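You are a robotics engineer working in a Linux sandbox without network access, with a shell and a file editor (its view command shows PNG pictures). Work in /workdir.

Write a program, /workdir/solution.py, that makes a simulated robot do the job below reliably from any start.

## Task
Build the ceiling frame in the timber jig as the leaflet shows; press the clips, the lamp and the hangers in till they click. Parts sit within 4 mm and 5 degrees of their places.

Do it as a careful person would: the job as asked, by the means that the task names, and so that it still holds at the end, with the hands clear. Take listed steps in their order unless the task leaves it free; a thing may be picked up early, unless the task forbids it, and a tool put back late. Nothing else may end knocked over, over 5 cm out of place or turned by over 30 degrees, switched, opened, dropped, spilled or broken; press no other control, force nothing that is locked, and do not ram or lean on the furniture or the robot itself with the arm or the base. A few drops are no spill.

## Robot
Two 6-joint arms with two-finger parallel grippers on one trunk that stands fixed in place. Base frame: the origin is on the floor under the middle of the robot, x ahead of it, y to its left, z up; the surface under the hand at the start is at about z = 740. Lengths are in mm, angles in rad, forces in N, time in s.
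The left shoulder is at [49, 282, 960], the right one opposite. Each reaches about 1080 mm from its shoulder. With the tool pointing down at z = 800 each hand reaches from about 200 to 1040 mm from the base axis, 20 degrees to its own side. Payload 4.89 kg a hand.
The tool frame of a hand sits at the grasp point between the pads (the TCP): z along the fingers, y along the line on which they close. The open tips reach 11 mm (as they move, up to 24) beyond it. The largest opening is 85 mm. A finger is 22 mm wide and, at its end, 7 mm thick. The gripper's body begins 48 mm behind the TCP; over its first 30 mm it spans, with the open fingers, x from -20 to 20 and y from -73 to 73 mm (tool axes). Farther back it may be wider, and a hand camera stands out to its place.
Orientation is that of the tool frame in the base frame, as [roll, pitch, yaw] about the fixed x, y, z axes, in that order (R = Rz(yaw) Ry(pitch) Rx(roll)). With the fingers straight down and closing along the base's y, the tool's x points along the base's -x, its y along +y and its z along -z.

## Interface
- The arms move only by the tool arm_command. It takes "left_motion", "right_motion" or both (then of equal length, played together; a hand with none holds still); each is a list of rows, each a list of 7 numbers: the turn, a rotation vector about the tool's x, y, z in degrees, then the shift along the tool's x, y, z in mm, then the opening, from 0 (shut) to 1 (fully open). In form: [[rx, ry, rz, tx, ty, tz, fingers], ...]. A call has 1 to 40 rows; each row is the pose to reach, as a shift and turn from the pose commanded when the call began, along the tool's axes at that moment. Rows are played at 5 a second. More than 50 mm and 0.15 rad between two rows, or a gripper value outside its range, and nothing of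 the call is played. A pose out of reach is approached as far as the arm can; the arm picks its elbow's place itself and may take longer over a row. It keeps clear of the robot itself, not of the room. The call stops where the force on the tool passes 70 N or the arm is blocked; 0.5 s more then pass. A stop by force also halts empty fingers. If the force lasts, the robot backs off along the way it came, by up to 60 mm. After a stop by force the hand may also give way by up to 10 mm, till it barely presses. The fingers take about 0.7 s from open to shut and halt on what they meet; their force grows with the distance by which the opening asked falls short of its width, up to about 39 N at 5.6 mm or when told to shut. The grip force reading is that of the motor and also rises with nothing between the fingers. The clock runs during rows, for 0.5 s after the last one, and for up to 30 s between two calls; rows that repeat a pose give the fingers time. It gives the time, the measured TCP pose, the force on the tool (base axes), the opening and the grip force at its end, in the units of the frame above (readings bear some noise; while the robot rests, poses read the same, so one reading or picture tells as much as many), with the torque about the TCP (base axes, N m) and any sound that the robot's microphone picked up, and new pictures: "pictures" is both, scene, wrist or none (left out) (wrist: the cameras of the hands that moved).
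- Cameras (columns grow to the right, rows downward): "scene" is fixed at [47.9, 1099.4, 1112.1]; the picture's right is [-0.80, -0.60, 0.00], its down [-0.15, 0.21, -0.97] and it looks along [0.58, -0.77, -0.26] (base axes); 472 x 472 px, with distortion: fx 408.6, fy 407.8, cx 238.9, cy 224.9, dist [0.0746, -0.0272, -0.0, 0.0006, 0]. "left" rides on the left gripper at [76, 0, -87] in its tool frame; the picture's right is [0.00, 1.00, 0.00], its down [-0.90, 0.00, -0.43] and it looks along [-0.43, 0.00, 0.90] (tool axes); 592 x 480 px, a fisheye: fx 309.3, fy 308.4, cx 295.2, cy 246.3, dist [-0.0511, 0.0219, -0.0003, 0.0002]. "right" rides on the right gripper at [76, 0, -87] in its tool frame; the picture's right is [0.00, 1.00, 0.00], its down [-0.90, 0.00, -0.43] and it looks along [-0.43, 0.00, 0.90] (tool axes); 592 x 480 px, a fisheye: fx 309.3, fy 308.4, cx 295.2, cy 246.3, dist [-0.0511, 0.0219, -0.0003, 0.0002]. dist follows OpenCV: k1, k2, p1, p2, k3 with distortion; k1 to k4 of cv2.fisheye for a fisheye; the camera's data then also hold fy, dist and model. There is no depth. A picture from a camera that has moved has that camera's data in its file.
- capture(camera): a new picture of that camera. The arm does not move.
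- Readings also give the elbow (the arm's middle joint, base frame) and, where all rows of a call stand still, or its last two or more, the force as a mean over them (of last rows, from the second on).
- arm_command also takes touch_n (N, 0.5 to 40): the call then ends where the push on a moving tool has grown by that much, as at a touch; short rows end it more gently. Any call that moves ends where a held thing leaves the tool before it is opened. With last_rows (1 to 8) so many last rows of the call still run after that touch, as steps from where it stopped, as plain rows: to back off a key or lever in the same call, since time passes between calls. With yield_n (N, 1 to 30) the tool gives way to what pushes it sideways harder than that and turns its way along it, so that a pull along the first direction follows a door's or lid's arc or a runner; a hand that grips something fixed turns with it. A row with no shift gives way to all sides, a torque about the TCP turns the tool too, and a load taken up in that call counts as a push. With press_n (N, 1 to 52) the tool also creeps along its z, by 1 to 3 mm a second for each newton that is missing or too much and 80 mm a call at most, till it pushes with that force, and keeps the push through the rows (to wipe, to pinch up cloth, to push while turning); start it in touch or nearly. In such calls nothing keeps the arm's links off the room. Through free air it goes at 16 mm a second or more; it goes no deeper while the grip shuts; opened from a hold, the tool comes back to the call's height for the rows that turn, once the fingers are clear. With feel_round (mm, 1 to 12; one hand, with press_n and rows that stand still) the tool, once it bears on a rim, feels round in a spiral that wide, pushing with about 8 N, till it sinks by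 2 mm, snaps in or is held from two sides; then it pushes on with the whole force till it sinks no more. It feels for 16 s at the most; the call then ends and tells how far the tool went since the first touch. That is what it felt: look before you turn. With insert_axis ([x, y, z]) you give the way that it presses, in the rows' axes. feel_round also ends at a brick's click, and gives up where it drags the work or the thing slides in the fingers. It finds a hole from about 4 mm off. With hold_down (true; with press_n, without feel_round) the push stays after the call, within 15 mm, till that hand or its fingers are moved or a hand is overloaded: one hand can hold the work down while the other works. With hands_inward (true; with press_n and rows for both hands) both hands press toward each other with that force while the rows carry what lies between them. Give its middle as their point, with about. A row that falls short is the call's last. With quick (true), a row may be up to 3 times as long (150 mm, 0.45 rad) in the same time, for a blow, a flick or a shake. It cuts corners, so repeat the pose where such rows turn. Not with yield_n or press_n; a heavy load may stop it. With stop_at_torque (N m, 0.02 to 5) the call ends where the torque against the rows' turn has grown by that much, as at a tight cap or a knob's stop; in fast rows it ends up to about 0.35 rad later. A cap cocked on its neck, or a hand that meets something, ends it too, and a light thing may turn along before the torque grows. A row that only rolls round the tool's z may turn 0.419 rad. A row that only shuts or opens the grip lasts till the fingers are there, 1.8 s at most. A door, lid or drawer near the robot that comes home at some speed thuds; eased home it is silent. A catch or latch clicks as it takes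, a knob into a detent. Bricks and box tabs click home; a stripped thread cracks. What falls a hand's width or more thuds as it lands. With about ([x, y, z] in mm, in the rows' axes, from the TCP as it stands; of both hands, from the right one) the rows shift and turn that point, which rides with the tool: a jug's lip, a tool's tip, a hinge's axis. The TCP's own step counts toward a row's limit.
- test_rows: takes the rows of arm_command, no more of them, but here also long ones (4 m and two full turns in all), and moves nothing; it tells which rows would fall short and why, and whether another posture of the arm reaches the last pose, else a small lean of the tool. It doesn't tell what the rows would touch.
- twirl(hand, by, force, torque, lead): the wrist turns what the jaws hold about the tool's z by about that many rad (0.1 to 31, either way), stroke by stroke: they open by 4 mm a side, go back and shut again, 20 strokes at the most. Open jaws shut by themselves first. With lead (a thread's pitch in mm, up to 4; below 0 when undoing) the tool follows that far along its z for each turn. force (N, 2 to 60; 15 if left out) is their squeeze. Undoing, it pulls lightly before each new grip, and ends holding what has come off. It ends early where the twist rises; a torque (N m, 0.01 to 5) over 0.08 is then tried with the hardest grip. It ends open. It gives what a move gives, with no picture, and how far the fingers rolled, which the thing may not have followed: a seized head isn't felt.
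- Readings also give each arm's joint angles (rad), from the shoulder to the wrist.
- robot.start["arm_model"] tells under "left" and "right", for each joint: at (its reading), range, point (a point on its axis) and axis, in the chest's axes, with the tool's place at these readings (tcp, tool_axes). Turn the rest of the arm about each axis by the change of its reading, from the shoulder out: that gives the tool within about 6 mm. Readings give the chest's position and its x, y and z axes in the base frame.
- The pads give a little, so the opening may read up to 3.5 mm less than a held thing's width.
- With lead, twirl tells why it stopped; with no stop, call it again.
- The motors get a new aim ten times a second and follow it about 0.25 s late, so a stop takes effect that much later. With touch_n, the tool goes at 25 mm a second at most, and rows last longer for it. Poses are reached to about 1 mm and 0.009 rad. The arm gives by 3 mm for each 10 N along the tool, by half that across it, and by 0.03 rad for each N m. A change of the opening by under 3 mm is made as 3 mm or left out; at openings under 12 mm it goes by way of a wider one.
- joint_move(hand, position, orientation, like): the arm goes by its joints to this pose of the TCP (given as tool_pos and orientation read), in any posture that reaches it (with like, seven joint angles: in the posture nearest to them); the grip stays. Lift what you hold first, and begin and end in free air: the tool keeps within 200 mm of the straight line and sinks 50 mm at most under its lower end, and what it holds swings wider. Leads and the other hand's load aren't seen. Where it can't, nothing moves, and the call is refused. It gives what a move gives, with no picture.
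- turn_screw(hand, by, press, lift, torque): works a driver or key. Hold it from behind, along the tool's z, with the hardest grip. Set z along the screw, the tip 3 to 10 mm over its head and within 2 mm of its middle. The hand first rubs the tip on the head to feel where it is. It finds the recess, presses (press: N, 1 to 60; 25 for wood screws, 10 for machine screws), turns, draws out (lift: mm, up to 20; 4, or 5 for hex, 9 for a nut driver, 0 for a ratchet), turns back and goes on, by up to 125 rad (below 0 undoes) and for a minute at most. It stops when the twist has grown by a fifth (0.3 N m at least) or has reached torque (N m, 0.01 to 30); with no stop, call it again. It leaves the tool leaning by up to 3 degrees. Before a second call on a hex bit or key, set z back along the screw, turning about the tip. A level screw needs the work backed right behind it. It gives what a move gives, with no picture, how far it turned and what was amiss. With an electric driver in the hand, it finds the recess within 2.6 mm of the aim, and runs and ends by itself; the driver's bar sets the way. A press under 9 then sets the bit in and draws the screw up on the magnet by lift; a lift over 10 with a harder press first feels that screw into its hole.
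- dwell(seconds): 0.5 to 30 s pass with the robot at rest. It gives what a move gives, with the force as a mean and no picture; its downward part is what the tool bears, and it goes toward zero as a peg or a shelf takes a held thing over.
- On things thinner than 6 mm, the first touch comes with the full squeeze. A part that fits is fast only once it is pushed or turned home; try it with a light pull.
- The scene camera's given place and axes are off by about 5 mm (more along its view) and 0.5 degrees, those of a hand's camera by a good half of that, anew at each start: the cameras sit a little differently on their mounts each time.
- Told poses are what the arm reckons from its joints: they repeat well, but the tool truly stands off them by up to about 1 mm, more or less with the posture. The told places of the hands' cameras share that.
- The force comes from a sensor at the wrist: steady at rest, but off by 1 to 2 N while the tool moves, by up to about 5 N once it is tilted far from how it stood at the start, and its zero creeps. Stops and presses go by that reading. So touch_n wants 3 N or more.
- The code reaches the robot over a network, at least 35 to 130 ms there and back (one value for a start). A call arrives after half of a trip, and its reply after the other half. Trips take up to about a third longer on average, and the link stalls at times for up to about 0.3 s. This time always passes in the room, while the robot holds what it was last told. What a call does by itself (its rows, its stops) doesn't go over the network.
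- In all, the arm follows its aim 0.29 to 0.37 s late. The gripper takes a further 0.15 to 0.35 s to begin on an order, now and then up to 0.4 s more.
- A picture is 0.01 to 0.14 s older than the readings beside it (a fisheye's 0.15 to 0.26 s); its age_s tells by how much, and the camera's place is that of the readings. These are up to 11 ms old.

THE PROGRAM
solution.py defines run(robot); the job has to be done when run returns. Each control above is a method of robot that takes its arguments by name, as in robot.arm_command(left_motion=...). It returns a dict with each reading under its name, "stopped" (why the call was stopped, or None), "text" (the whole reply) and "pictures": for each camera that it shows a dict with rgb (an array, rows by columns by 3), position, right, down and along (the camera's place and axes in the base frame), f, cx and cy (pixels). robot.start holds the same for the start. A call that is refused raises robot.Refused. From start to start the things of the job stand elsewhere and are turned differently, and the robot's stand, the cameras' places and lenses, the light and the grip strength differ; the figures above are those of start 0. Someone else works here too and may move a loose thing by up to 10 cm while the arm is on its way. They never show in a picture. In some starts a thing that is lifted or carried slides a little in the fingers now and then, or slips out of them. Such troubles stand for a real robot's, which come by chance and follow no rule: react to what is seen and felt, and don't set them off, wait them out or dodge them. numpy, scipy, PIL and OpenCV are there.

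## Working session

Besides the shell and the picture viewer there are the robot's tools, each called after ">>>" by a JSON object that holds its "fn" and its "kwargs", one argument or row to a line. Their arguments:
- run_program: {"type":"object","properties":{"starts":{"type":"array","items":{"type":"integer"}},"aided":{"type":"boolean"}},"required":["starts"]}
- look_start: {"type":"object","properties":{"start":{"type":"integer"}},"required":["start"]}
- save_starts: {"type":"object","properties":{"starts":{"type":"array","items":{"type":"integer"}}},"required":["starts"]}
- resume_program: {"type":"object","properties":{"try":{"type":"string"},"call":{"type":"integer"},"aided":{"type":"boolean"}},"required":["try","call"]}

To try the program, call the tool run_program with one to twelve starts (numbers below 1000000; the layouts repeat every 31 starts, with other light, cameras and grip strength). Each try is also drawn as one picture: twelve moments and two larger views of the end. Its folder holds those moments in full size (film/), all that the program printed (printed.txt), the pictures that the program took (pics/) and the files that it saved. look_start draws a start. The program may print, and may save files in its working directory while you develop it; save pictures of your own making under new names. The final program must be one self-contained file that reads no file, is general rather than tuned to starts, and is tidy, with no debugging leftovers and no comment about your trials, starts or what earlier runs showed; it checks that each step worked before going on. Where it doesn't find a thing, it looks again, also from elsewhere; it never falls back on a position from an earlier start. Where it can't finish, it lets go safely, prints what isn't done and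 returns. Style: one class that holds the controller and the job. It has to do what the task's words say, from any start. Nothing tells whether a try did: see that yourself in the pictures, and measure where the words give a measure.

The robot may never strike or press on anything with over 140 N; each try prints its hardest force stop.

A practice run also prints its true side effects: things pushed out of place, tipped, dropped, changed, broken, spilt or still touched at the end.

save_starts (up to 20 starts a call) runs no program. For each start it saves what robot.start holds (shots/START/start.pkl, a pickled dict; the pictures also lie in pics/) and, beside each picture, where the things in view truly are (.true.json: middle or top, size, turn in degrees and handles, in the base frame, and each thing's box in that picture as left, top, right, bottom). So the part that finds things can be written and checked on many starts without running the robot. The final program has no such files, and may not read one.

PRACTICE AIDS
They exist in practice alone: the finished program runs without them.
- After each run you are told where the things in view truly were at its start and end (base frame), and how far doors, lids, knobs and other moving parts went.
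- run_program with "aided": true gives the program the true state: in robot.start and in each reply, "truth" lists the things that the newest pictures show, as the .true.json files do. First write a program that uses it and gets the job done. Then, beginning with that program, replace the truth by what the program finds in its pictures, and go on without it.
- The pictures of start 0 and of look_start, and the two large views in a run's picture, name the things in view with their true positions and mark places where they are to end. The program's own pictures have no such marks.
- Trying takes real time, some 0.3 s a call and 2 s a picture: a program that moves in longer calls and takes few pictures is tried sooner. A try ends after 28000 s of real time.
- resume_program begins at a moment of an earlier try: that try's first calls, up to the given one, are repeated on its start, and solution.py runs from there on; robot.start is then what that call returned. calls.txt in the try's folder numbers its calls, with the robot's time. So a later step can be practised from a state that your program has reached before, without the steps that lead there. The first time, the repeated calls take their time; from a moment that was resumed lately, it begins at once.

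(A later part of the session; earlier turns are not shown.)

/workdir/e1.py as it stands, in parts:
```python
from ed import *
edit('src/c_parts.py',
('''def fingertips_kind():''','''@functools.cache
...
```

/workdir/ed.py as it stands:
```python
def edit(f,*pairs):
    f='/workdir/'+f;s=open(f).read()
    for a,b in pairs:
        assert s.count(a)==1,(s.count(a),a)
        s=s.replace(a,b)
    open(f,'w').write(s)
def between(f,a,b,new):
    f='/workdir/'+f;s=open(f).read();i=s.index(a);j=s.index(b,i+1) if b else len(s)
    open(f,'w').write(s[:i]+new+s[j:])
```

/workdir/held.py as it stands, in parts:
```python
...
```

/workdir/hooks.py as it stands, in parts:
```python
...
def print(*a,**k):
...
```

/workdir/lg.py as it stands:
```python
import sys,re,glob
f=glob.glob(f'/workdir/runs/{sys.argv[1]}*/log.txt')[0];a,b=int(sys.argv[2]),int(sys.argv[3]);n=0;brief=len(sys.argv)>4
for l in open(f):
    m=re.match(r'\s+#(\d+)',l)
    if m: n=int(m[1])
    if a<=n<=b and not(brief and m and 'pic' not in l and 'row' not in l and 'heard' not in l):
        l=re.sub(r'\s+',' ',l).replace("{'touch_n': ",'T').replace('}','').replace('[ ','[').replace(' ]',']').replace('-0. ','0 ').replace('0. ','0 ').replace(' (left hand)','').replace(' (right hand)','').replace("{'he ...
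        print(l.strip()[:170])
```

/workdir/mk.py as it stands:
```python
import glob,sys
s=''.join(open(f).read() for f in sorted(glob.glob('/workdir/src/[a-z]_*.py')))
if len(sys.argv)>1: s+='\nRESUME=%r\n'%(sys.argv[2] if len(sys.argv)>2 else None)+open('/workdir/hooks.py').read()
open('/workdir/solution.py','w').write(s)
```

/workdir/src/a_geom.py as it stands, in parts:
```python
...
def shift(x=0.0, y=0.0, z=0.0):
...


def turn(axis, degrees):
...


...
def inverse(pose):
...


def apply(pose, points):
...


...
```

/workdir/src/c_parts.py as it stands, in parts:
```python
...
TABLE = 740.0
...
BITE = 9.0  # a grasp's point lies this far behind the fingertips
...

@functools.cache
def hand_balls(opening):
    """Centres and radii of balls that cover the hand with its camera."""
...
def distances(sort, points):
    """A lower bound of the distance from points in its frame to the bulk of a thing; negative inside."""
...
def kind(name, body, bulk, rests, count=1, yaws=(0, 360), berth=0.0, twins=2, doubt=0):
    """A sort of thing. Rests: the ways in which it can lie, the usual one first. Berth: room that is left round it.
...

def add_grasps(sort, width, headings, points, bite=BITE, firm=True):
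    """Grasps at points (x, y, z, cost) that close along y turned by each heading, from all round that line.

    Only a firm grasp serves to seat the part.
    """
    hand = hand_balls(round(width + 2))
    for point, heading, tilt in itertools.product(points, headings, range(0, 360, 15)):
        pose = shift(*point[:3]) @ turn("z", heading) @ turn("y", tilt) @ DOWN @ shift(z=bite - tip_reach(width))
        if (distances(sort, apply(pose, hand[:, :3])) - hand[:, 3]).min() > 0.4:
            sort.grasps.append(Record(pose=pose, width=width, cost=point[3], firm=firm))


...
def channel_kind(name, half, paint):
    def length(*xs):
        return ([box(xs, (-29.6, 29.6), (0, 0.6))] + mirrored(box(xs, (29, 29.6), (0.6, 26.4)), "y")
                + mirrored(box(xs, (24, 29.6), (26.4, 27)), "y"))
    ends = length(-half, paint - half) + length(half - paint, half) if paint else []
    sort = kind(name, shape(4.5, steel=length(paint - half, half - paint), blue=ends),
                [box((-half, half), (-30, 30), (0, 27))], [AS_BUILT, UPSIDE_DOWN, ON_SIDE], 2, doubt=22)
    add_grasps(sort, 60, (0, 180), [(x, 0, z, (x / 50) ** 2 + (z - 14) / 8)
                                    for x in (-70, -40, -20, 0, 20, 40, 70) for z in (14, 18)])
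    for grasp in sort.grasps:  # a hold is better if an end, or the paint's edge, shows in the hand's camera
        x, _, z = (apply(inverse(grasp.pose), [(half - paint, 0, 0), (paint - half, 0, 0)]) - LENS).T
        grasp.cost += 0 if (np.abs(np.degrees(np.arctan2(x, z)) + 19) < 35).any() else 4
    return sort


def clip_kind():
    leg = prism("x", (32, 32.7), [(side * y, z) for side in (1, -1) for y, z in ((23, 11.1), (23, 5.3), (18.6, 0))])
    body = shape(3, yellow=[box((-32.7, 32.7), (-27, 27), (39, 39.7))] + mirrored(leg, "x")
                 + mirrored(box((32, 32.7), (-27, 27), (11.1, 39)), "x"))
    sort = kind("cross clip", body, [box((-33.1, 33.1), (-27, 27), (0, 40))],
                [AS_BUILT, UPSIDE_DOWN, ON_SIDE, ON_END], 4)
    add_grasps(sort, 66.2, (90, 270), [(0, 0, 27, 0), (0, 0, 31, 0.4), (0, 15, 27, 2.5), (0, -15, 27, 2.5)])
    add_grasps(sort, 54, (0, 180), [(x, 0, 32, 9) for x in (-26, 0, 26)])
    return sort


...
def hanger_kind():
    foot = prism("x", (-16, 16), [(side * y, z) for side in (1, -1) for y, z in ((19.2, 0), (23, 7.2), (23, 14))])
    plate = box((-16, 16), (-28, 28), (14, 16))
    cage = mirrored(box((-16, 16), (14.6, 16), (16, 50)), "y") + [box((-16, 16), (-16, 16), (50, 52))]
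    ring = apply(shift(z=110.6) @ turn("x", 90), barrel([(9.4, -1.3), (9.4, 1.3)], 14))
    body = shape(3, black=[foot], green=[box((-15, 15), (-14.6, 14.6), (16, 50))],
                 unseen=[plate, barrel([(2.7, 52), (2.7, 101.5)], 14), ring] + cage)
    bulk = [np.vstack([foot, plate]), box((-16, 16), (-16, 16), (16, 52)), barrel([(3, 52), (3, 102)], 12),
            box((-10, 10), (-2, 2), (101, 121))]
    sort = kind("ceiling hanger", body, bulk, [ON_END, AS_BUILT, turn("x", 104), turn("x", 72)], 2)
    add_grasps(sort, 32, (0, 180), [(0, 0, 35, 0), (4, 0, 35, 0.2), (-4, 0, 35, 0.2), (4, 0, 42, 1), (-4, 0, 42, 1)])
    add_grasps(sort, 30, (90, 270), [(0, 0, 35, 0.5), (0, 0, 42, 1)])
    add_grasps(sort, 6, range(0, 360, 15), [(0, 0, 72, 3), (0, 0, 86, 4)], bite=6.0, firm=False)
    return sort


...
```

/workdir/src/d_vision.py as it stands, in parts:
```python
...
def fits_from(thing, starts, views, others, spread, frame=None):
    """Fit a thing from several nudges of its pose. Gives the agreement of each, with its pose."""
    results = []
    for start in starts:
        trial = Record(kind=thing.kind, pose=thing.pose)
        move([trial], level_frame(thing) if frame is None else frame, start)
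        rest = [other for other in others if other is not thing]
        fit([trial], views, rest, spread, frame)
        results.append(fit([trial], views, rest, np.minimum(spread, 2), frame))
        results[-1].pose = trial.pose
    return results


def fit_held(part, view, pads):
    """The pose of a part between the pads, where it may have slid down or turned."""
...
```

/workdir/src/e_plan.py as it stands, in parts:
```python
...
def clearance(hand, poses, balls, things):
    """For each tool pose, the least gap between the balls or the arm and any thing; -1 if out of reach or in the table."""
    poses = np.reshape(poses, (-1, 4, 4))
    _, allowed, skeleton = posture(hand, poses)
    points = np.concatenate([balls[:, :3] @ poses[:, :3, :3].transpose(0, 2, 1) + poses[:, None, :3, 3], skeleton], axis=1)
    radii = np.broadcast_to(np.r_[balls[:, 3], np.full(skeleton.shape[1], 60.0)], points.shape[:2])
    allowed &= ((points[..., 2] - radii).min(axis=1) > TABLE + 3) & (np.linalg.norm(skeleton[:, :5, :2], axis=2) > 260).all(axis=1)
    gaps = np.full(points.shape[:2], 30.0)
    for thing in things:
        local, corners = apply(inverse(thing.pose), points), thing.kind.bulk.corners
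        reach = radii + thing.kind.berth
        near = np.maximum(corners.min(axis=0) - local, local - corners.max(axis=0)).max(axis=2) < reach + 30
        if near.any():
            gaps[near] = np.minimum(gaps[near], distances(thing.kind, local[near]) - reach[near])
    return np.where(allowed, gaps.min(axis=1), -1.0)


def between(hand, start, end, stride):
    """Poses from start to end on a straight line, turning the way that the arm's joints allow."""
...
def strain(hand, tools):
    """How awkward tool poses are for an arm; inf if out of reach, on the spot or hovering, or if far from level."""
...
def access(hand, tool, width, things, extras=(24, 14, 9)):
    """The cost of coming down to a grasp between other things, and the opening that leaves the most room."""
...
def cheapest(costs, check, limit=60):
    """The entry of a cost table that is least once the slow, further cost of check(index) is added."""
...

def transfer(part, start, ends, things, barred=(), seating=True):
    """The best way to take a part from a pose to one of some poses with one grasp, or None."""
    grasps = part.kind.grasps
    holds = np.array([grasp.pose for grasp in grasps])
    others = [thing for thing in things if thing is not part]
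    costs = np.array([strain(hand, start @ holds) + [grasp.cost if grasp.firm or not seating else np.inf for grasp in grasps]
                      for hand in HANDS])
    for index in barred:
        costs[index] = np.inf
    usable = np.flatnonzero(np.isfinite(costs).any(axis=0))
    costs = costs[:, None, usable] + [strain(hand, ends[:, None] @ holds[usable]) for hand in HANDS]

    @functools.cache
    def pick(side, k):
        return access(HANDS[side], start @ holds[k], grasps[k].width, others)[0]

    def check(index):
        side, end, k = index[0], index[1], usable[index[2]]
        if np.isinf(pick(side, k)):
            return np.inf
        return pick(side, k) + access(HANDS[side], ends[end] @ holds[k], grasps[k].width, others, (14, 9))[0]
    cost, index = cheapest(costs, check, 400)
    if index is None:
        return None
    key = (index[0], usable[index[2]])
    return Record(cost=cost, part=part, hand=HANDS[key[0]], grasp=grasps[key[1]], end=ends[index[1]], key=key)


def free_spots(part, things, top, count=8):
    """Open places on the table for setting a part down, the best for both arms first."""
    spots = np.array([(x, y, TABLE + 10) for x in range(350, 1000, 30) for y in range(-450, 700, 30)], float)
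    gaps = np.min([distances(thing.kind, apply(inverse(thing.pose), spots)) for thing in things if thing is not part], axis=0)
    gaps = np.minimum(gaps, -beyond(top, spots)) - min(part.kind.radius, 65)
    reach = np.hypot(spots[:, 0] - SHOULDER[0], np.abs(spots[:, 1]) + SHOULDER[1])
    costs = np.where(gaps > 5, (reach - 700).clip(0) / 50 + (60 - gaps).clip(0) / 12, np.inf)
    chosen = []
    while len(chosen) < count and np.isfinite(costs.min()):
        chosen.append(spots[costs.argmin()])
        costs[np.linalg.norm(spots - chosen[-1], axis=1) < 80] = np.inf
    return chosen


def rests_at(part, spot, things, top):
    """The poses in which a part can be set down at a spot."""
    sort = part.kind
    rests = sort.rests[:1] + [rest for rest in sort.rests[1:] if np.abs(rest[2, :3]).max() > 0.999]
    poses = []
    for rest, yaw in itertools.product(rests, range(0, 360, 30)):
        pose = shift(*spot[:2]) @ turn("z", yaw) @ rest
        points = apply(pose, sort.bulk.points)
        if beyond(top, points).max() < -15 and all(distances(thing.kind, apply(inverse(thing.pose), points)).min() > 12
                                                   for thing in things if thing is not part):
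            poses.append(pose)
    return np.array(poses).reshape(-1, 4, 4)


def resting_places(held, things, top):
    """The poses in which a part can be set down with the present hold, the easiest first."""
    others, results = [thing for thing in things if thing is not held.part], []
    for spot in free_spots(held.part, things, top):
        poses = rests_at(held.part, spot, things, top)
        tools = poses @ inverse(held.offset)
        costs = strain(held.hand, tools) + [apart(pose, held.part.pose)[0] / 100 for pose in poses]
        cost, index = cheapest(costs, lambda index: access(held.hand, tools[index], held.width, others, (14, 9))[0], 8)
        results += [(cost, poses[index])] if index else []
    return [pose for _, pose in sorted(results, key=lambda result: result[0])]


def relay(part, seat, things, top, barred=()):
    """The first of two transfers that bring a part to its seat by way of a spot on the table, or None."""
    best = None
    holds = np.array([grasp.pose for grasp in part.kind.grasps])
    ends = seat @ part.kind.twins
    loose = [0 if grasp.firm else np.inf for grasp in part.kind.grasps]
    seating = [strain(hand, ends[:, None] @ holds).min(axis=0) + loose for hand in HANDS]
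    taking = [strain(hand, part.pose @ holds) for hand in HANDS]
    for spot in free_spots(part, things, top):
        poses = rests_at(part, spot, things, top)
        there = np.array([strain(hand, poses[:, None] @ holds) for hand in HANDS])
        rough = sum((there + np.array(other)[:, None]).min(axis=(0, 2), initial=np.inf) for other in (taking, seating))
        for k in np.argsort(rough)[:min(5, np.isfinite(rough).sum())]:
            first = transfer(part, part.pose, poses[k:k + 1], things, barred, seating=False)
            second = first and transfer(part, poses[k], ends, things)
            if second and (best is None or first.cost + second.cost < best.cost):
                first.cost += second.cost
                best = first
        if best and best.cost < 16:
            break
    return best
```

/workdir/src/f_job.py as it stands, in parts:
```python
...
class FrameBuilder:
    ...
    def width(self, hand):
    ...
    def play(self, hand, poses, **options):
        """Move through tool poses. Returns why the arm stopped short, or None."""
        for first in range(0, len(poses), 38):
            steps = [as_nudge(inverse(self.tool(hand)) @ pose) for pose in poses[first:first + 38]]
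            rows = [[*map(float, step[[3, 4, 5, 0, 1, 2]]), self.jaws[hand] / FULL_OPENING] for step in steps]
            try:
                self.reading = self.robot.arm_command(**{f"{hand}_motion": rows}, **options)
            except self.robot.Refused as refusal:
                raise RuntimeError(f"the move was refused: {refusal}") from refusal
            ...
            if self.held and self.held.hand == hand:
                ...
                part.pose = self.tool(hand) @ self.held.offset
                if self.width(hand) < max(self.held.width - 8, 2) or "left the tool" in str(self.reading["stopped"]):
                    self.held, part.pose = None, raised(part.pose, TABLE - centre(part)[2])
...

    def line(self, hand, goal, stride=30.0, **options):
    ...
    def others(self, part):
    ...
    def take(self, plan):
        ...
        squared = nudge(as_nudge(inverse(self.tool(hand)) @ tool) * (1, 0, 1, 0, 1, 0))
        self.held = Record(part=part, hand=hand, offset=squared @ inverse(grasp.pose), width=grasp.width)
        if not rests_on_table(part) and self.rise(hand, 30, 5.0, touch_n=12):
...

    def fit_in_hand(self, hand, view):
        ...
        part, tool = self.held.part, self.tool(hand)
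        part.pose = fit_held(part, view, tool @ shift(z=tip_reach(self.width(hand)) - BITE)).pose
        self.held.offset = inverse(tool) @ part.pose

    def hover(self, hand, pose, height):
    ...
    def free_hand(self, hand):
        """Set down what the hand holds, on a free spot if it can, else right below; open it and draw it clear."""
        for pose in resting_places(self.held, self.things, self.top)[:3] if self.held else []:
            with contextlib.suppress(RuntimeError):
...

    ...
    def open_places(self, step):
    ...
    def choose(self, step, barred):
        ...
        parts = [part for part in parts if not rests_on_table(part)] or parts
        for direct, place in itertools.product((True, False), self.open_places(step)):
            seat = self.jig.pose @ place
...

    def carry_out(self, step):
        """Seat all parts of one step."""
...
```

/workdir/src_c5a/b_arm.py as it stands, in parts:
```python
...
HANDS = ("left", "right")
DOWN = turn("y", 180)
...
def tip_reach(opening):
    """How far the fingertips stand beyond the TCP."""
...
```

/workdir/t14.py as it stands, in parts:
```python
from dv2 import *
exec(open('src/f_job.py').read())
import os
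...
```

View /workdir/v/a.png

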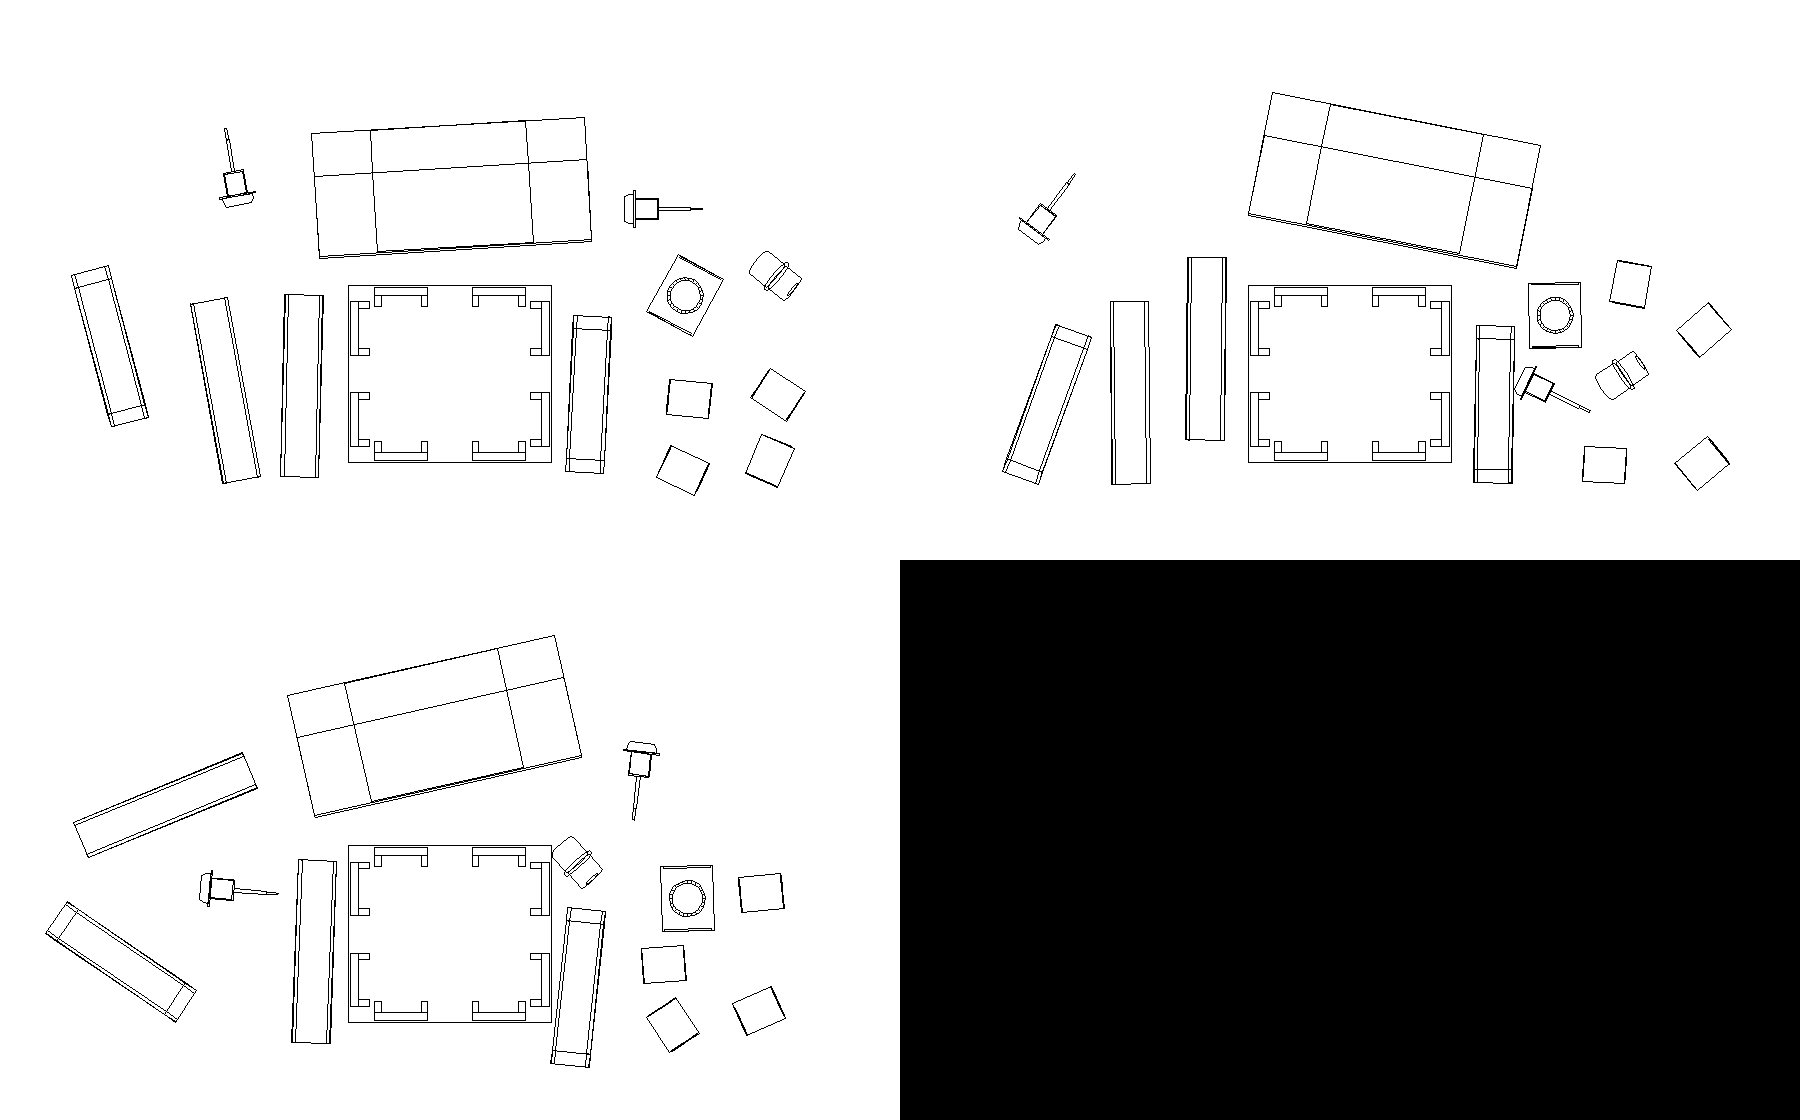

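```bash
cd /workdir && export OMP_NUM_THREADS=1 OPENBLAS_NUM_THREADS=1 && python - <<'E'
from ed import *
between('src/c_parts.py','def add_grasps(','@functools.cache\ndef gripper_kind','''def add_grasps(sort, width, headings, points, firm=True, leans=(0,), bite=BITE):
    """Grasps at points (x, y, z, cost) that close along y turned by each heading, from all round that line.

    Only a firm grasp serves to seat the part. The others, which may lean against its faces, fetch it from afar.
    """
    for point, heading, lean, tilt in itertools.product(points, headings, leans, range(0, 360, 15)):
        hand = hand_balls(round(width + 2 + abs(lean) / 2))
        pose = (shift(*point[:3]) @ turn("z", heading) @ turn("x", lean) @ turn("y", tilt) @ DOWN
                @ shift(z=bite - tip_reach(width)))
        if (distances(sort, apply(pose, hand[:, :3])) - hand[:, 3]).min() > 0.4 and (lean == 0 or pose[2, 2] < -0.6):
            sort.grasps.append(Record(pose=pose, width=width, cost=point[3], firm=firm))


''')
edit('src/c_parts.py',('bite=6.0, firm=False','firm=False, bite=5.0'),
('''    for grasp in sort.grasps:  # a hold is better''','''    add_grasps(sort, 61, (0, 180), [(x, 0, 22, 4 + (x / 50) ** 2) for x in (-70, -35, 0, 35, 70)], False, (-12, 12))
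    for grasp in sort.grasps:  # a hold is better'''),
('''    add_grasps(sort, 54, (0, 180), [(x, 0, 32, 9) for x in (-26, 0, 26)])
''','''    add_grasps(sort, 54, (0, 180), [(x, 0, 32, 9) for x in (-26, 0, 26)])
    add_grasps(sort, 67, (90, 270), [(0, 0, 25, 4)], False, (-14, 14))
'''))
edit('src/e_plan.py',('> TABLE + 3)','> TABLE + 1.5)'))
edit('src/f_job.py',('offset=squared @ inverse(grasp.pose), width=grasp.width)','offset=squared @ inverse(grasp.pose), grasp=grasp)'),('max(self.held.width - 8, 2)','max(self.held.grasp.width - 8, 2)'),
('''        part.pose = fit_held(part, view, tool @ shift(z=tip_reach(self.width(hand)) - BITE)).pose
        self.held.offset = inverse(tool) @ part.pose
''','''        if self.held.grasp.firm:
            part.pose = fit_held(part, view, tool @ shift(z=tip_reach(self.width(hand)) - BITE)).pose
            self.held.offset = inverse(tool) @ part.pose
'''))
edit('src/e_plan.py',('tools[index], held.width,','tools[index], held.grasp.width,'))
E
python t14.py 0 15 16 19 24 27 23 11 14 18 2;  python t51.py 15,1011,-56 19,982,33
```

```text
{'jig': 0, 'leafle': 0, 'long c': 462, 'blue-e': 468, 'cross ': 308, 'lamp b': 144, 'spot l': 180, 'ceilin': 596} lacking [3, 21, 22, 25, 28, 29, 30]
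15 7s ce:Rl16/33,60rod ce:Rr17/33,60rod
16 7s ce:Rl10/30,30 ce:Rr23/33,75rod
19 6s sp:Rr8/22,22 ce:Rl8/15,15 cei:FAIL[982.  33. 756.]
24 4s lo:Rl18/19,19rod
27 3s ce:Rl22/33,33rod
23 2s ce:r17/30,60
11 2s sp:r16/36,60
14 9s cr:Rr15/30,30 ce:Rl8/15,15 ce:Rr16/33,60rod
18 4s ce:Rr20/15,15rod
2 2s sp:r16/36,60 ce:Rr20/15,15rod
15 ceiling hanger [1011.  -56.  756.] z [-0.07 -1.    0.  ] x [ 0. -0. -1.]
     | left | 12 | w6 t47 jaw-0.71 j2 0.09 c-1 tab-0 | w6 t47 jaw-0.71 j2 0.18 c-1 tab-0 | w6 t47 jaw0.71 j2 0.09 c-1 tab-0 | w6 t47 jaw0.71 j2 0.18 c-1 tab-0 | w6 t52 jaw-0.71 j2 0.12 c-1 tab-2 | w6 t52 jaw0.71 j2 0.12 c-4 tab-2 | w6 t61 jaw-0.87 j2 0.18 c-43 tab-1 | w6 t61 jaw-0.87 j2 0.26 c-43 tab-1 | w6 t61 jaw0.87 j2 0.18 c-43 tab-1 | w6 t61 jaw0.87 j2 0.26 c-43 tab-1
     | right | 48 | w6 t30 jaw-0.50 j2 0.26 c30 tab4 | w6 t30 jaw-0.50 j2 0.33 c30 tab4 | w6 t30 jaw0.50 j2 0.26 c30 tab4 | w6 t30 jaw0.50 j2 0.33 c30 tab4 | w6 t33 jaw-0.26 j2 0.15 c23 tab3 | w6 t33 jaw-0.50 j2 0.47 c30 tab2 | w6 t33 jaw-0.50 j2 0.51 c30 tab2 | w6 t33 jaw0.26 j2 0.15 c30 tab3 | w6 t33 jaw0.50 j2 0.47 c30 tab2 | w6 t33 jaw0.50 j2 0.51 c30 tab2
19 ceiling hanger [982.  33. 756.] z [-0.04 -1.    0.  ] x [ 0. -0. -1.]
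     | left | 42 | w6 t21 jaw-0.26 j2 -0.00 c-1 tab5 | w6 t21 jaw0.26 j2 -0.00 c-1 tab5 | w6 t30 jaw-0.50 j2 0.34 c-2 tab4 | w6 t30 jaw-0.50 j2 0.39 c-2 tab4 | w6 t30 jaw0.50 j2 0.34 c-2 tab4 | w6 t30 jaw0.50 j2 0.39 c-2 tab4 | w6 t33 jaw-0.26 j2 0.15 c7 tab3 | w6 t33 jaw-0.50 j2 0.50 c-3 tab2 | w6 t33 jaw-0.50 j2 0.54 c3 tab2 | w6 t33 jaw0.26 j2 0.15 c7 tab3
     | right | 44 | w6 t30 jaw-0.50 j2 0.10 c-2 tab4 | w6 t30 jaw-0.50 j2 0.21 c-2 tab4 | w6 t30 jaw0.50 j2 0.10 c-2 tab4 | w6 t30 jaw0.50 j2 0.21 c-2 tab4 | w6 t33 jaw-0.26 j2 0.10 c1 tab3 | w6 t33 jaw-0.50 j2 0.40 c-1 tab2 | w6 t33 jaw-0.50 j2 0.46 c-1 tab2 | w6 t33 jaw0.26 j2 0.10 c1 tab3 | w6 t33 jaw0.50 j2 0.40 c-1 tab2 | w6 t33 jaw0.50 j2 0.46 c-1 tab2
```

```bash
cd /workdir && export OMP_NUM_THREADS=1 OPENBLAS_NUM_THREADS=1 && python - <<'E'
from ed import *
between('src/e_plan.py','def transfer(part','def free_spots','''def grasp_costs(part, poses, seating):
    """For each hand, pose and grasp, how awkward it is to hold the part there."""
    grasps = part.kind.grasps
    costs = np.array([strain(hand, poses[:, None] @ [grasp.pose for grasp in grasps]) for hand in HANDS])
    return costs + [grasp.cost / 2 if grasp.firm or not seating else np.inf for grasp in grasps]


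def picks(part, pose, things, barred=()):
    """For each hand and grasp, the cost of taking a part from a pose."""
    costs = grasp_costs(part, pose[None], False)[:, 0]
    for side, k in np.argwhere(np.isfinite(costs)):
        grasp = part.kind.grasps[k]
        costs[side, k] += np.inf if (side, k) in barred else access(HANDS[side], pose @ grasp.pose, grasp.width, things)[0]
    return costs


def transfer(part, taking, ends, things, seating):
    """The best way to bring a part to one of some poses with one grasp, given the costs of taking it; or None."""
    grasps = part.kind.grasps

    def check(index):
        side, end, k = index
        return access(HANDS[side], ends[end] @ grasps[k].pose, grasps[k].width, things, (14, 9))[0]
    cost, index = cheapest(taking[:, None] + grasp_costs(part, ends, seating), check, 200)
    if index is None:
        return None
    side, end, k = index
    return Record(cost=cost, part=part, hand=HANDS[side], grasp=grasps[k], end=ends[end], key=(side, k), direct=seating)


''')
between('src/e_plan.py','def relay(part',None,'''def relay(part, taking, ends, things, top):
    """The first of two transfers that bring a part to its seat by way of a spot on the table, or None."""
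    best, seating = None, grasp_costs(part, ends, True).min(axis=1)
    for spot in free_spots(part, things, top):
        poses = rests_at(part, spot, things, top)
        there = grasp_costs(part, poses, False)
        rough = sum((there + other[:, None]).min(axis=(0, 2), initial=np.inf) for other in (taking, seating))
        for k in np.argsort(rough)[:min(3, np.isfinite(rough).sum())]:
            first = transfer(part, taking, poses[k:k + 1], things, False)
            second = first and transfer(part, picks(part, poses[k], things), ends, things, True)
            if second and (best is None or first.cost + second.cost < best.cost):
                first.cost += second.cost
                best = first
        if best and best.cost < 12 + taking.min():
            break
    return best
''')
edit('src/e_plan.py',(' for thing in things if thing is not part], axis=0)',' for thing in things], axis=0)'),('for thing in things if thing is not part):','for thing in things):'),
('''    others, results = [thing for thing in things if thing is not held.part], []
''','''    results = []
'''),('held.grasp.width, others,','held.grasp.width, things,'))
edit('src/f_job.py',('resting_places(self.held, self.things, self.top)','resting_places(self.held, self.others(self.held.part), self.top)'))
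between('src/f_job.py','        for direct, place in itertools.product','    def carry_out','''        takings = [picks(part, part.pose, self.others(part), barred) for part in parts]
        seats = [self.jig.pose @ place @ step.kind.twins for place in self.open_places(step)]
        plans = [transfer(part, taking, ends, self.others(part), True)
                 for part, taking in zip(parts, takings) for ends in seats]
        if not any(plan and plan.cost < 14 for plan in plans):
            plans += [relay(part, taking, seats[0], self.others(part), self.top) for part, taking in zip(parts, takings)]
        return min(filter(None, plans), key=lambda plan: plan.cost + 4 * (not plan.direct), default=None)

''')
E
python t14.py 0 > o1 2>&1 & python t14.py 1 > o2 2>&1; wait; cat o1; tail -n +2 o2
```

```text
{'jig': 0, 'leafle': 0, 'long c': 462, 'blue-e': 468, 'cross ': 308, 'lamp b': 144, 'spot l': 180, 'ceilin': 596} lacking [3, 21, 22, 25, 28, 29, 30]
0 26s lo:Rl8/0,0
2 45s sp:Rr8/22,22 ce:Rr20/15,15rod
5 29s ce:Rl10/0,0rod
7 23s
9 33s ce:Rl7/0,0
11 21s sp:r16/36,60
13 33s ce:Rr7/0,0 ce:Rl9/30,30
15 34s cr:Rr5/0,0 ce:Rl17/33,60rod ce:Rr17/33,60rod
17 29s ce:Rl7/0,0
19 65s sp:Rr8/22,22 ce:Rl8/15,15 ce:Rl23/33,33rod
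23 25s ce:Rr11/0,0rod
26 27s ce:Rl7/15,15
1 20s
4 17s cr:Rr14/15,15
6 22s
8 20s ce:Rr7/0,0
10 19s ce:Rr10/30,30
12 31s ce:Rr7/0,0 ce:Rl7/15,15
14 43s cr:Rr15/30,30 ce:Rl8/15,15 ce:Rr16/33,60rod
16 29s ce:Rl10/30,30 ce:Rr23/33,75rod
18 45s ce:Rr20/15,15rod
20 35s ce:Rl9/30,30 ce:Rr13/15,15rod
24 19s lo:Rl18/19,19rod
27 51s cr:Rr5/0,0 ce:Rl22/33,33rod
```

```bash
cd /workdir && python mk.py dev && python -c "import solution" && rm -f log.txt; python lg.py 014_start18 44 62 b | head -20; python lg.py 014_start14 215 228 b; python held.py 014_start11 014_start13 014_start14 014_start15 014_start18 014_start20
```

```text
#44 pic 12
inhand [0 0.3 0.1 0 -2.6 0.1] e0.57
HELD true [-54. -0.4 23.8] mine [0.9 2.7 14.2] tilt 3 3 yaw -90.0 90
fit jig [2.5 0.3 0.5 0 0 -0.] e0.84 c0.84 sh0.25
#47 t118 l 8 T6 [857.1 -0.1 785.] F [-0.6 0.7 1.6] w 60.1 row 8: touch
* touch [0.3 0.2 4.8]
#48 t120 l 4 T13 [856.6 -0.4 784.6] F [-0.1 0.5 1.2] w 60.1 row 4: touch
* touch [-0.2 -0.1 4.4]
#51 pic 13
inhand [1.1 -2.8 8.9 0.2 -2.8 0.1] e0.60
HELD true [-54.1 -0.2 20.3] mine [1.7 -0.1 23.2] tilt 3 3 yaw -90.0 90
#53 pic 14
inhand [0 0 -0.2 0.1 -0.5 -0.1] e0.59
HELD true [-54.4 -0.3 20.5] mine [1.6 -0.2 23.] tilt 0 0 yaw -90.0 90
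fit jig [2.4 0.3 0.4 0 0 -0.] e0.78 c0.78 sh0.31
* touch [0.5 0.2 -3.7]
#60 pic 15
fit jig [2.5 0.2 0.5 0 0 -0.] e0.71 c0.66 sh0.55
fit long c [-0.1 -0.6 0 0 0 -0.8] e0.54 c0.84 sh0.88
* seated [-0.1 -0.6 0 0 0 -0.8] 0.54
#217 pic 51
fit ceilin [-1.2 2.2 0 0 0 -0.1] e0.83 c0.99 sh1.00
#222 pic 52
inhand [-0.2 0.8 -1.6 0 -0.4 -0.] e0.85
HELD true [26.8 -1.3 6.2] mine [24. 0.8 6.3] tilt 90 90 yaw -34.0 31
#225 pic 53
inhand [-0.7 -2. -0.2 -0.1 0.3 -0.1] e0.85
HELD true [24.9 -0.9 7.1] mine [23.3 -1.2 5.9] tilt 90 90 yaw -92.0 118
!! ceiling hanger: no room for the hand with this hold; looking again
===== 014_start11
46 long ch moved [-0.3 -0.6  0.5] err [-0.7  2.7 -1.7] tilt (0.0, 0.0) dyaw 0.0
60 blue-en moved [0. 0. 0.] err [-2.   3.8 -0.6] tilt (0.0, 0.0) dyaw 0.0
94 cross c moved [0. 0. 0.] err [-5.1  0.3 -0.3] tilt (0.0, 0.0) dyaw 0.0
133 cross c moved [0. 0. 0.] err [-2.7 -1.3  0.3] tilt (0.0, 0.0) dyaw 0.0
203 spot la moved [-0.5  0.1  0. ] err [ 0.   0.2 -2.2] tilt (1.0, 1.0) dyaw 1.0
219 ceiling moved [0. 0. 0.] err [-3.4 -0.2 -2.1] tilt (90.0, 90.0) dyaw -55.0
239 ceiling moved [0. 0. 0.] err [-0.8 -2.5  0. ] tilt (90.0, 90.0) dyaw 57.0
===== 014_start13
28 long ch moved [0. 0. 0.] err [-2.8 -0.8 -0.2] tilt (0.0, 0.0) dyaw 0.0
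30 long ch moved [ 0.8 -0.9  0.4] err [-3.9  2.2 -0.6] tilt (0.0, 0.0) dyaw 0.0
46 long ch moved [1.4 0.3 0. ] err [-3.3  1.8 -1.1] tilt (0.0, 0.0) dyaw 0.0
60 blue-en moved [0. 0. 0.] err [-2.7 -0.7 -0.5] tilt (0.0, 0.0) dyaw 0.0
185 spot la moved [0. 0. 0.] err [-3.2  0.9 -0.1] tilt (83.0, 84.0) dyaw -10.0
235 ceiling moved [0. 0. 0.] err [-3.6 -0.5  1. ] tilt (90.0, 90.0) dyaw 0.0
237 ceiling moved [-0.5  0.7  0.8] err [-2.9 -1.  -0.7] tilt (90.0, 89.0) dyaw 62.0
===== 014_start14
28 long ch moved [0. 0. 0.] err [-2.8  1.2 -0.4] tilt (0.0, 1.0) dyaw 0.0
46 long ch moved [ 1.4  1.4 -0.2] err [-3.   1.5 -1.2] tilt (0.0, 1.0) dyaw 0.0
60 blue-en moved [0. 0. 0.] err [-3.6  1.6 -0.5] tilt (0.0, 0.0) dyaw 0.0
92 cross c moved [0. 0. 0.] err [-3.   1.  -0.2] tilt (0.0, 1.0) dyaw 0.0
131 cross c moved [0. 0. 0.] err [-3.1 -0.7 -1.1] tilt (0.0, 0.0) dyaw -1.0
134 cross c moved [-0.2 -0.4  0. ] err [-2.4 -1.8 -0.4] tilt (1.0, 0.0) dyaw 0.0
166 cross c moved [0. 0. 0.] err [-3.   0.4  0. ] tilt (0.0, 0.0) dyaw 0.0
222 ceiling moved [0. 0. 0.] err [-2.8  2.1  0.1] tilt (90.0, 90.0) dyaw -65.0
225 !! ceiling hanger: no room for the hand with this hold; looking again
269 !! Stopped: a ceiling hanger could not be seated. Not done: ceiling hanger
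===== 014_start15
30 long ch moved [ 1.4 -0.1  3.5] err [-2.7  1.   0. ] tilt (1.0, 0.0) dyaw 0.0
37 long ch moved [-0.1 -0.2 -0.7] err [-2.4  1.2  0.2] tilt (2.0, 2.0) dyaw 0.0
207 lamp br moved [ 0.1  0.6 -0.2] err [-2.3  1.  -1.1] tilt (0.0, 0.0) dyaw 0.0
252 !! Stopped: a ceiling hanger could not be seated. Not done: ceiling hanger, ceiling hanger
===== 014_start18
28 long ch moved [0. 0. 0.] err [ 53.9  -0.6 -15.1] tilt (0.0, 0.0) dyaw 0.0
30 long ch moved [ 0.  -0.2  0. ] err [ 53.9   2.8 -15.1] tilt (1.0, 1.0) dyaw 0.0
37 long ch moved [-0.4 -0.2 -2.4] err [ 54.2   2.5 -12.3] tilt (3.0, 3.0) dyaw 0.0
44 long ch moved [-0.9 -0.3 -2.6] err [54.9  3.1 -9.6] tilt (3.0, 3.0) dyaw 0.0
51 long ch moved [-0.1  0.2 -3.5] err [55.8  0.1  2.9] tilt (3.0, 3.0) dyaw 0.0
53 long ch moved [-0.3 -0.1  0.2] err [56.   0.1  2.5] tilt (0.0, 0.0) dyaw 0.0
60 !! long channel: the part does not sit in its place; looking again
76 long ch moved [0. 0. 0.] err [-0.5  0.   8.4] tilt (3.0, 3.0) dyaw 1.0
79 long ch moved [0.1 0.3 0. ] err [ 0.9 -2.8  8.5] tilt (1.0, 0.0) dyaw 0.0
90 long ch moved [0. 0. 0.] err [-2.3  0.4  0.4] tilt (0.0, 0.0) dyaw 0.0
92 long ch moved [0.3 0.2 0. ] err [-2.7  3.   0.2] tilt (0.0, 0.0) dyaw 0.0
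108 long ch moved [0.1 0.3 0.7] err [-0.8  2.7 -1. ] tilt (0.0, 0.0) dyaw 0.0
213 cross c moved [0. 0. 0.] err [-3.5 -0.4  0.1] tilt (0.0, 0.0) dyaw 0.0
248 spot la moved [0. 0. 0.] err [-4.  -1.  -3.2] tilt (83.0, 84.0) dyaw 6.0
269 ceiling moved [0. 0. 0.] err [-0.9  3.6 -1.3] tilt (90.0, 90.0) dyaw 67.0
297 !! Stopped: a ceiling hanger could not be seated. Not done: ceiling hanger
===== 014_start20
63 blue-en moved [1.  0.6 2.8] err [-1.4  0.1 -0.4] tilt (0.0, 0.0) dyaw 0.0
107 !! cross clip: the part is not where it was; looking again
262 !! Stopped: a ceiling hanger could not be seated. Not done: ceiling hanger
```

>>> {"fn": "run_program", "kwargs": {
  "starts": [21,22,25,28,29,30,45,46,47,50,55,58],
  "aided": true
}}

```text
start 21: the simulator could not run this start; take another

start 22: the program ran to its end; ended at 688 s after 284 calls; force stops 0; side effects: none; picture: runs/015_start22/film.png
truly, at the start (base frame, mm): long channel middle [824.0, 225.0, 753.0], turned 4.0 degrees; blue-ended channel middle [862.0, 531.0, 753.0], turned 0.0 degrees; long channel middle [770.0, 314.0, 753.0], turned 1.0 degrees; blue-ended channel middle [743.0, -210.0, 753.0], turned 1.0 degrees; lamp bracket middle [908.0, -321.0, 753.0], turned -25.0 degrees; cross clip middle [655.0, -488.0, 760.0], turned 53.0 degrees; cross clip middle [834.0, -426.0, 760.0], turned -1.0 degrees; ceiling hanger middle [1055.0, 343.0, 756.0], turned -6.0 degrees; cross clip middle [640.0, -324.0, 760.0], turned 32.0 degrees; cross clip middle [968.0, -474.0, 760.0], turned 27.0 degrees; ceiling hanger middle [1070.0, -249.0, 756.0], turned 179.0 degrees; spot lamp middle [748.0, -328.0, 767.0], turned 25.0 degrees
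truly, at the end (base frame, mm): long channel middle [854.0, -1.0, 765.0], turned -90.0 degrees; blue-ended channel middle [784.0, 75.0, 792.0], turned 0.0 degrees; long channel middle [715.0, 0.0, 765.0], turned -90.0 degrees; blue-ended channel middle [785.0, -75.0, 792.0], turned 0.0 degrees; lamp bracket middle [785.0, 0.0, 783.0], turned 90.0 degrees; cross clip middle [715.0, 75.0, 788.0], turned 90.0 degrees; cross clip middle [715.0, -75.0, 788.0], turned -90.0 degrees; ceiling hanger middle [785.0, -75.0, 852.0], turned 180.0 degrees; cross clip middle [854.0, -76.0, 788.0], turned 90.0 degrees; cross clip middle [854.0, 74.0, 788.0], turned 90.0 degrees; ceiling hanger middle [784.0, 75.0, 852.0], turned 180.0 degrees; spot lamp middle [785.0, 0.0, 795.0], turned 165.0 degrees
#59 blue-ended channel: the part slipped out of the fingers; looking again
#91 blue-ended channel: the part slipped out of the fingers; looking again

start 25: the program ran to its end; ended at 630 s after 257 calls; force stops 0; side effects: none; picture: runs/015_start25/film.png
truly, at the start (base frame, mm): long channel middle [807.0, 355.0, 753.0], turned 15.0 degrees; blue-ended channel middle [850.0, 495.0, 753.0], turned -15.0 degrees; long channel middle [842.0, 624.0, 753.0], turned 3.0 degrees; blue-ended channel middle [780.0, -113.0, 753.0], turned -7.0 degrees; lamp bracket middle [1031.0, -313.0, 753.0], turned -117.0 degrees; cross clip middle [684.0, -253.0, 760.0], turned -175.0 degrees; cross clip middle [750.0, -419.0, 760.0], turned -157.0 degrees; ceiling hanger middle [974.0, 314.0, 756.0], turned -92.0 degrees; cross clip middle [814.0, -224.0, 760.0], turned 33.0 degrees; cross clip middle [806.0, -311.0, 760.0], turned -178.0 degrees; ceiling hanger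 middle [881.0, -395.0, 756.0], turned -73.0 degrees; spot lamp middle [976.0, -438.0, 767.0], turned -146.0 degrees
truly, at the end (base frame, mm): long channel middle [905.0, 101.0, 765.0], turned -90.0 degrees; blue-ended channel middle [836.0, 175.0, 792.0], turned 0.0 degrees; long channel middle [765.0, 99.0, 765.0], turned -90.0 degrees; blue-ended channel middle [835.0, 25.0, 792.0], turned 0.0 degrees; lamp bracket middle [836.0, 100.0, 783.0], turned -90.0 degrees; cross clip middle [765.0, 174.0, 788.0], turned -90.0 degrees; cross clip middle [905.0, 176.0, 788.0], turned 90.0 degrees; ceiling hanger middle [836.0, 175.0, 852.0], turned 180.0 degrees; cross clip middle [765.0, 24.0, 788.0], turned 90.0 degrees; cross clip middle [905.0, 26.0, 788.0], turned -90.0 degrees; ceiling hanger middle [835.0, 25.0, 852.0], turned 180.0 degrees; spot lamp middle [836.0, 100.0, 795.0], turned -173.0 degrees

start 28: the simulator could not run this start; take another

start 29: the simulator could not run this start; take another

start 30: the simulator could not run this start; take another

start 45: the simulator could not run this start; take another

start 46: the program did not end by itself; ended at 42 s after 20 calls; force stops 0; side effects: none; picture: runs/015_start46/film.png
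truly, at the start (base frame, mm): long channel middle [821.0, 370.0, 753.0], turned 0.0 degrees; blue-ended channel middle [814.0, 619.0, 753.0], turned -165.0 degrees; long channel middle [784.0, 460.0, 753.0], turned -1.0 degrees; blue-ended channel middle [768.0, -61.0, 753.0], turned -2.0 degrees; lamp bracket middle [905.0, -177.0, 753.0], turned -92.0 degrees; cross clip middle [763.0, -159.0, 760.0], turned -159.0 degrees; cross clip middle [706.0, -321.0, 760.0], turned -16.0 degrees; ceiling hanger middle [1004.0, 374.0, 756.0], turned 75.0 degrees; cross clip middle [928.0, -278.0, 760.0], turned -92.0 degrees; cross clip middle [843.0, -278.0, 760.0], turned -73.0 degrees; ceiling hanger middle [1011.0, -56.0, 756.0], turned 78.0 degrees; spot lamp middle [928.0, -390.0, 767.0], turned -24.0 degrees
truly, at the end (base frame, mm): long channel middle [821.0, 370.0, 753.0], turned 0.0 degrees; blue-ended channel middle [814.0, 619.0, 753.0], turned -165.0 degrees; long channel middle [784.0, 460.0, 753.0], turned -1.0 degrees; blue-ended channel middle [768.0, -61.0, 753.0], turned -2.0 degrees; lamp bracket middle [905.0, -177.0, 753.0], turned -92.0 degrees; cross clip middle [763.0, -159.0, 760.0], turned -159.0 degrees; cross clip middle [706.0, -321.0, 760.0], turned -16.0 degrees; ceiling hanger middle [1004.0, 374.0, 756.0], turned 75.0 degrees; cross clip middle [928.0, -278.0, 760.0], turned -92.0 degrees; cross clip middle [843.0, -278.0, 760.0], turned -73.0 degrees; ceiling hanger middle [1011.0, -56.0, 756.0], turned 78.0 degrees; spot lamp middle [928.0, -390.0, 767.0], turned -24.0 degrees

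start 47: the simulator could not run this start; take another

start 50: the simulator could not run this start; take another

start 55: the simulator could not run this start; take another

start 58: the simulator could not run this start; take another
```

```bash
cd /workdir; ls -d runs/015*; ls runs/015_start46 | head -30; tail -5 runs/015_start46/printed.txt; tail -4 runs/015_start46/log.txt | cut -c1-200; tail -3 runs/015_start46/calls.txt | cut -c1-200; free -m; df -h /workdir /tmp | tail -2; cat /sys/fs/cgroup/memory.max /sys/fs/cgroup/memory.peak /sys/fs/cgroup/memory.events 2>/dev/null; ps aux --sort=-rss | head -5 | cut -c1-160; du -sh runs
```

```text
runs/015_start21
runs/015_start22
runs/015_start25
runs/015_start28
runs/015_start29
runs/015_start30
runs/015_start45
runs/015_start46
runs/015_start47
runs/015_start50
runs/015_start55
runs/015_start58
calls.txt
film
film.png
log.txt
pics
printed.txt
solution.py
v000.pkl
v001.pkl
v002.pkl
v003.pkl
v004.pkl
v005.pkl
v006.pkl
v007.pkl
     fit finger [ 2.1  0.   1.1  0.   0.  -0. ] e0.69 c0.84 sh1.00
     fit finger [ 0. -0.  0.  0. -0. -0.] e0.70 c0.84 sh1.00
     fit finger [-0.9 -2.   1.1  0.  -0.   0. ] e0.76 c0.81 sh1.00
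     fit finger [-0. -0.  0.  0. -0.  0.] e0.77 c0.80 sh1.00
18 35.0 s capture
19 41.5 s arm_command
20 41.6 s capture
               total        used        free      shared  buff/cache   available
Mem:            3984         285        3793          13          60        3699
Swap:              0           0           0
/dev/vda        252G  3.0G   79G   4% /
/dev/vda        252G  3.0G   79G   4% /
USER       PID %CPU %MEM    VSZ   RSS TTY      STAT START   TIME COMMAND
root         1  0.3  0.3  65604 13556 ?        S<Ll 04:32   0:50 /process_api --firecracker-init --addr 0.0.0.0:2024 --max-ws-buffer-size 32768 --block-local-co
agent    14443  0.0  0.1   7112  4236 ?        R    08:33   0:00 ps aux --sort=-rss
agent    14445  0.0  0.0   7696  3384 ?        S    08:33   0:00 cut -c1-160
1.3G	runs
```

```bash
cd /workdir && export OMP_NUM_THREADS=1 OPENBLAS_NUM_THREADS=1 && cat > mem.py <<'E'
import sys,resource,runpy
sys.argv=sys.argv[1:];runpy.run_path(sys.argv[0],run_name='__main__');print('peak MB',resource.getrusage(resource.RUSAGE_SELF).ru_maxrss//1024)
E
python mem.py t11.py 015_start46; python mem.py t14.py 0 15 | tail -2; python mem.py t46.py 012_start4:29,30:long
```

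```text
015_start46 52s MISSING 0.6
peak MB 484
15 34s cr:Rr5/0,0 ce:Rl17/33,60rod ce:Rr17/33,60rod
peak MB 109
012_start4:29,30:long [795. 185. 784.] [ 0.11 -0.33  0.94] tilt 20 None e0.83 s0.82 sh1.00 22s
peak MB 213
```

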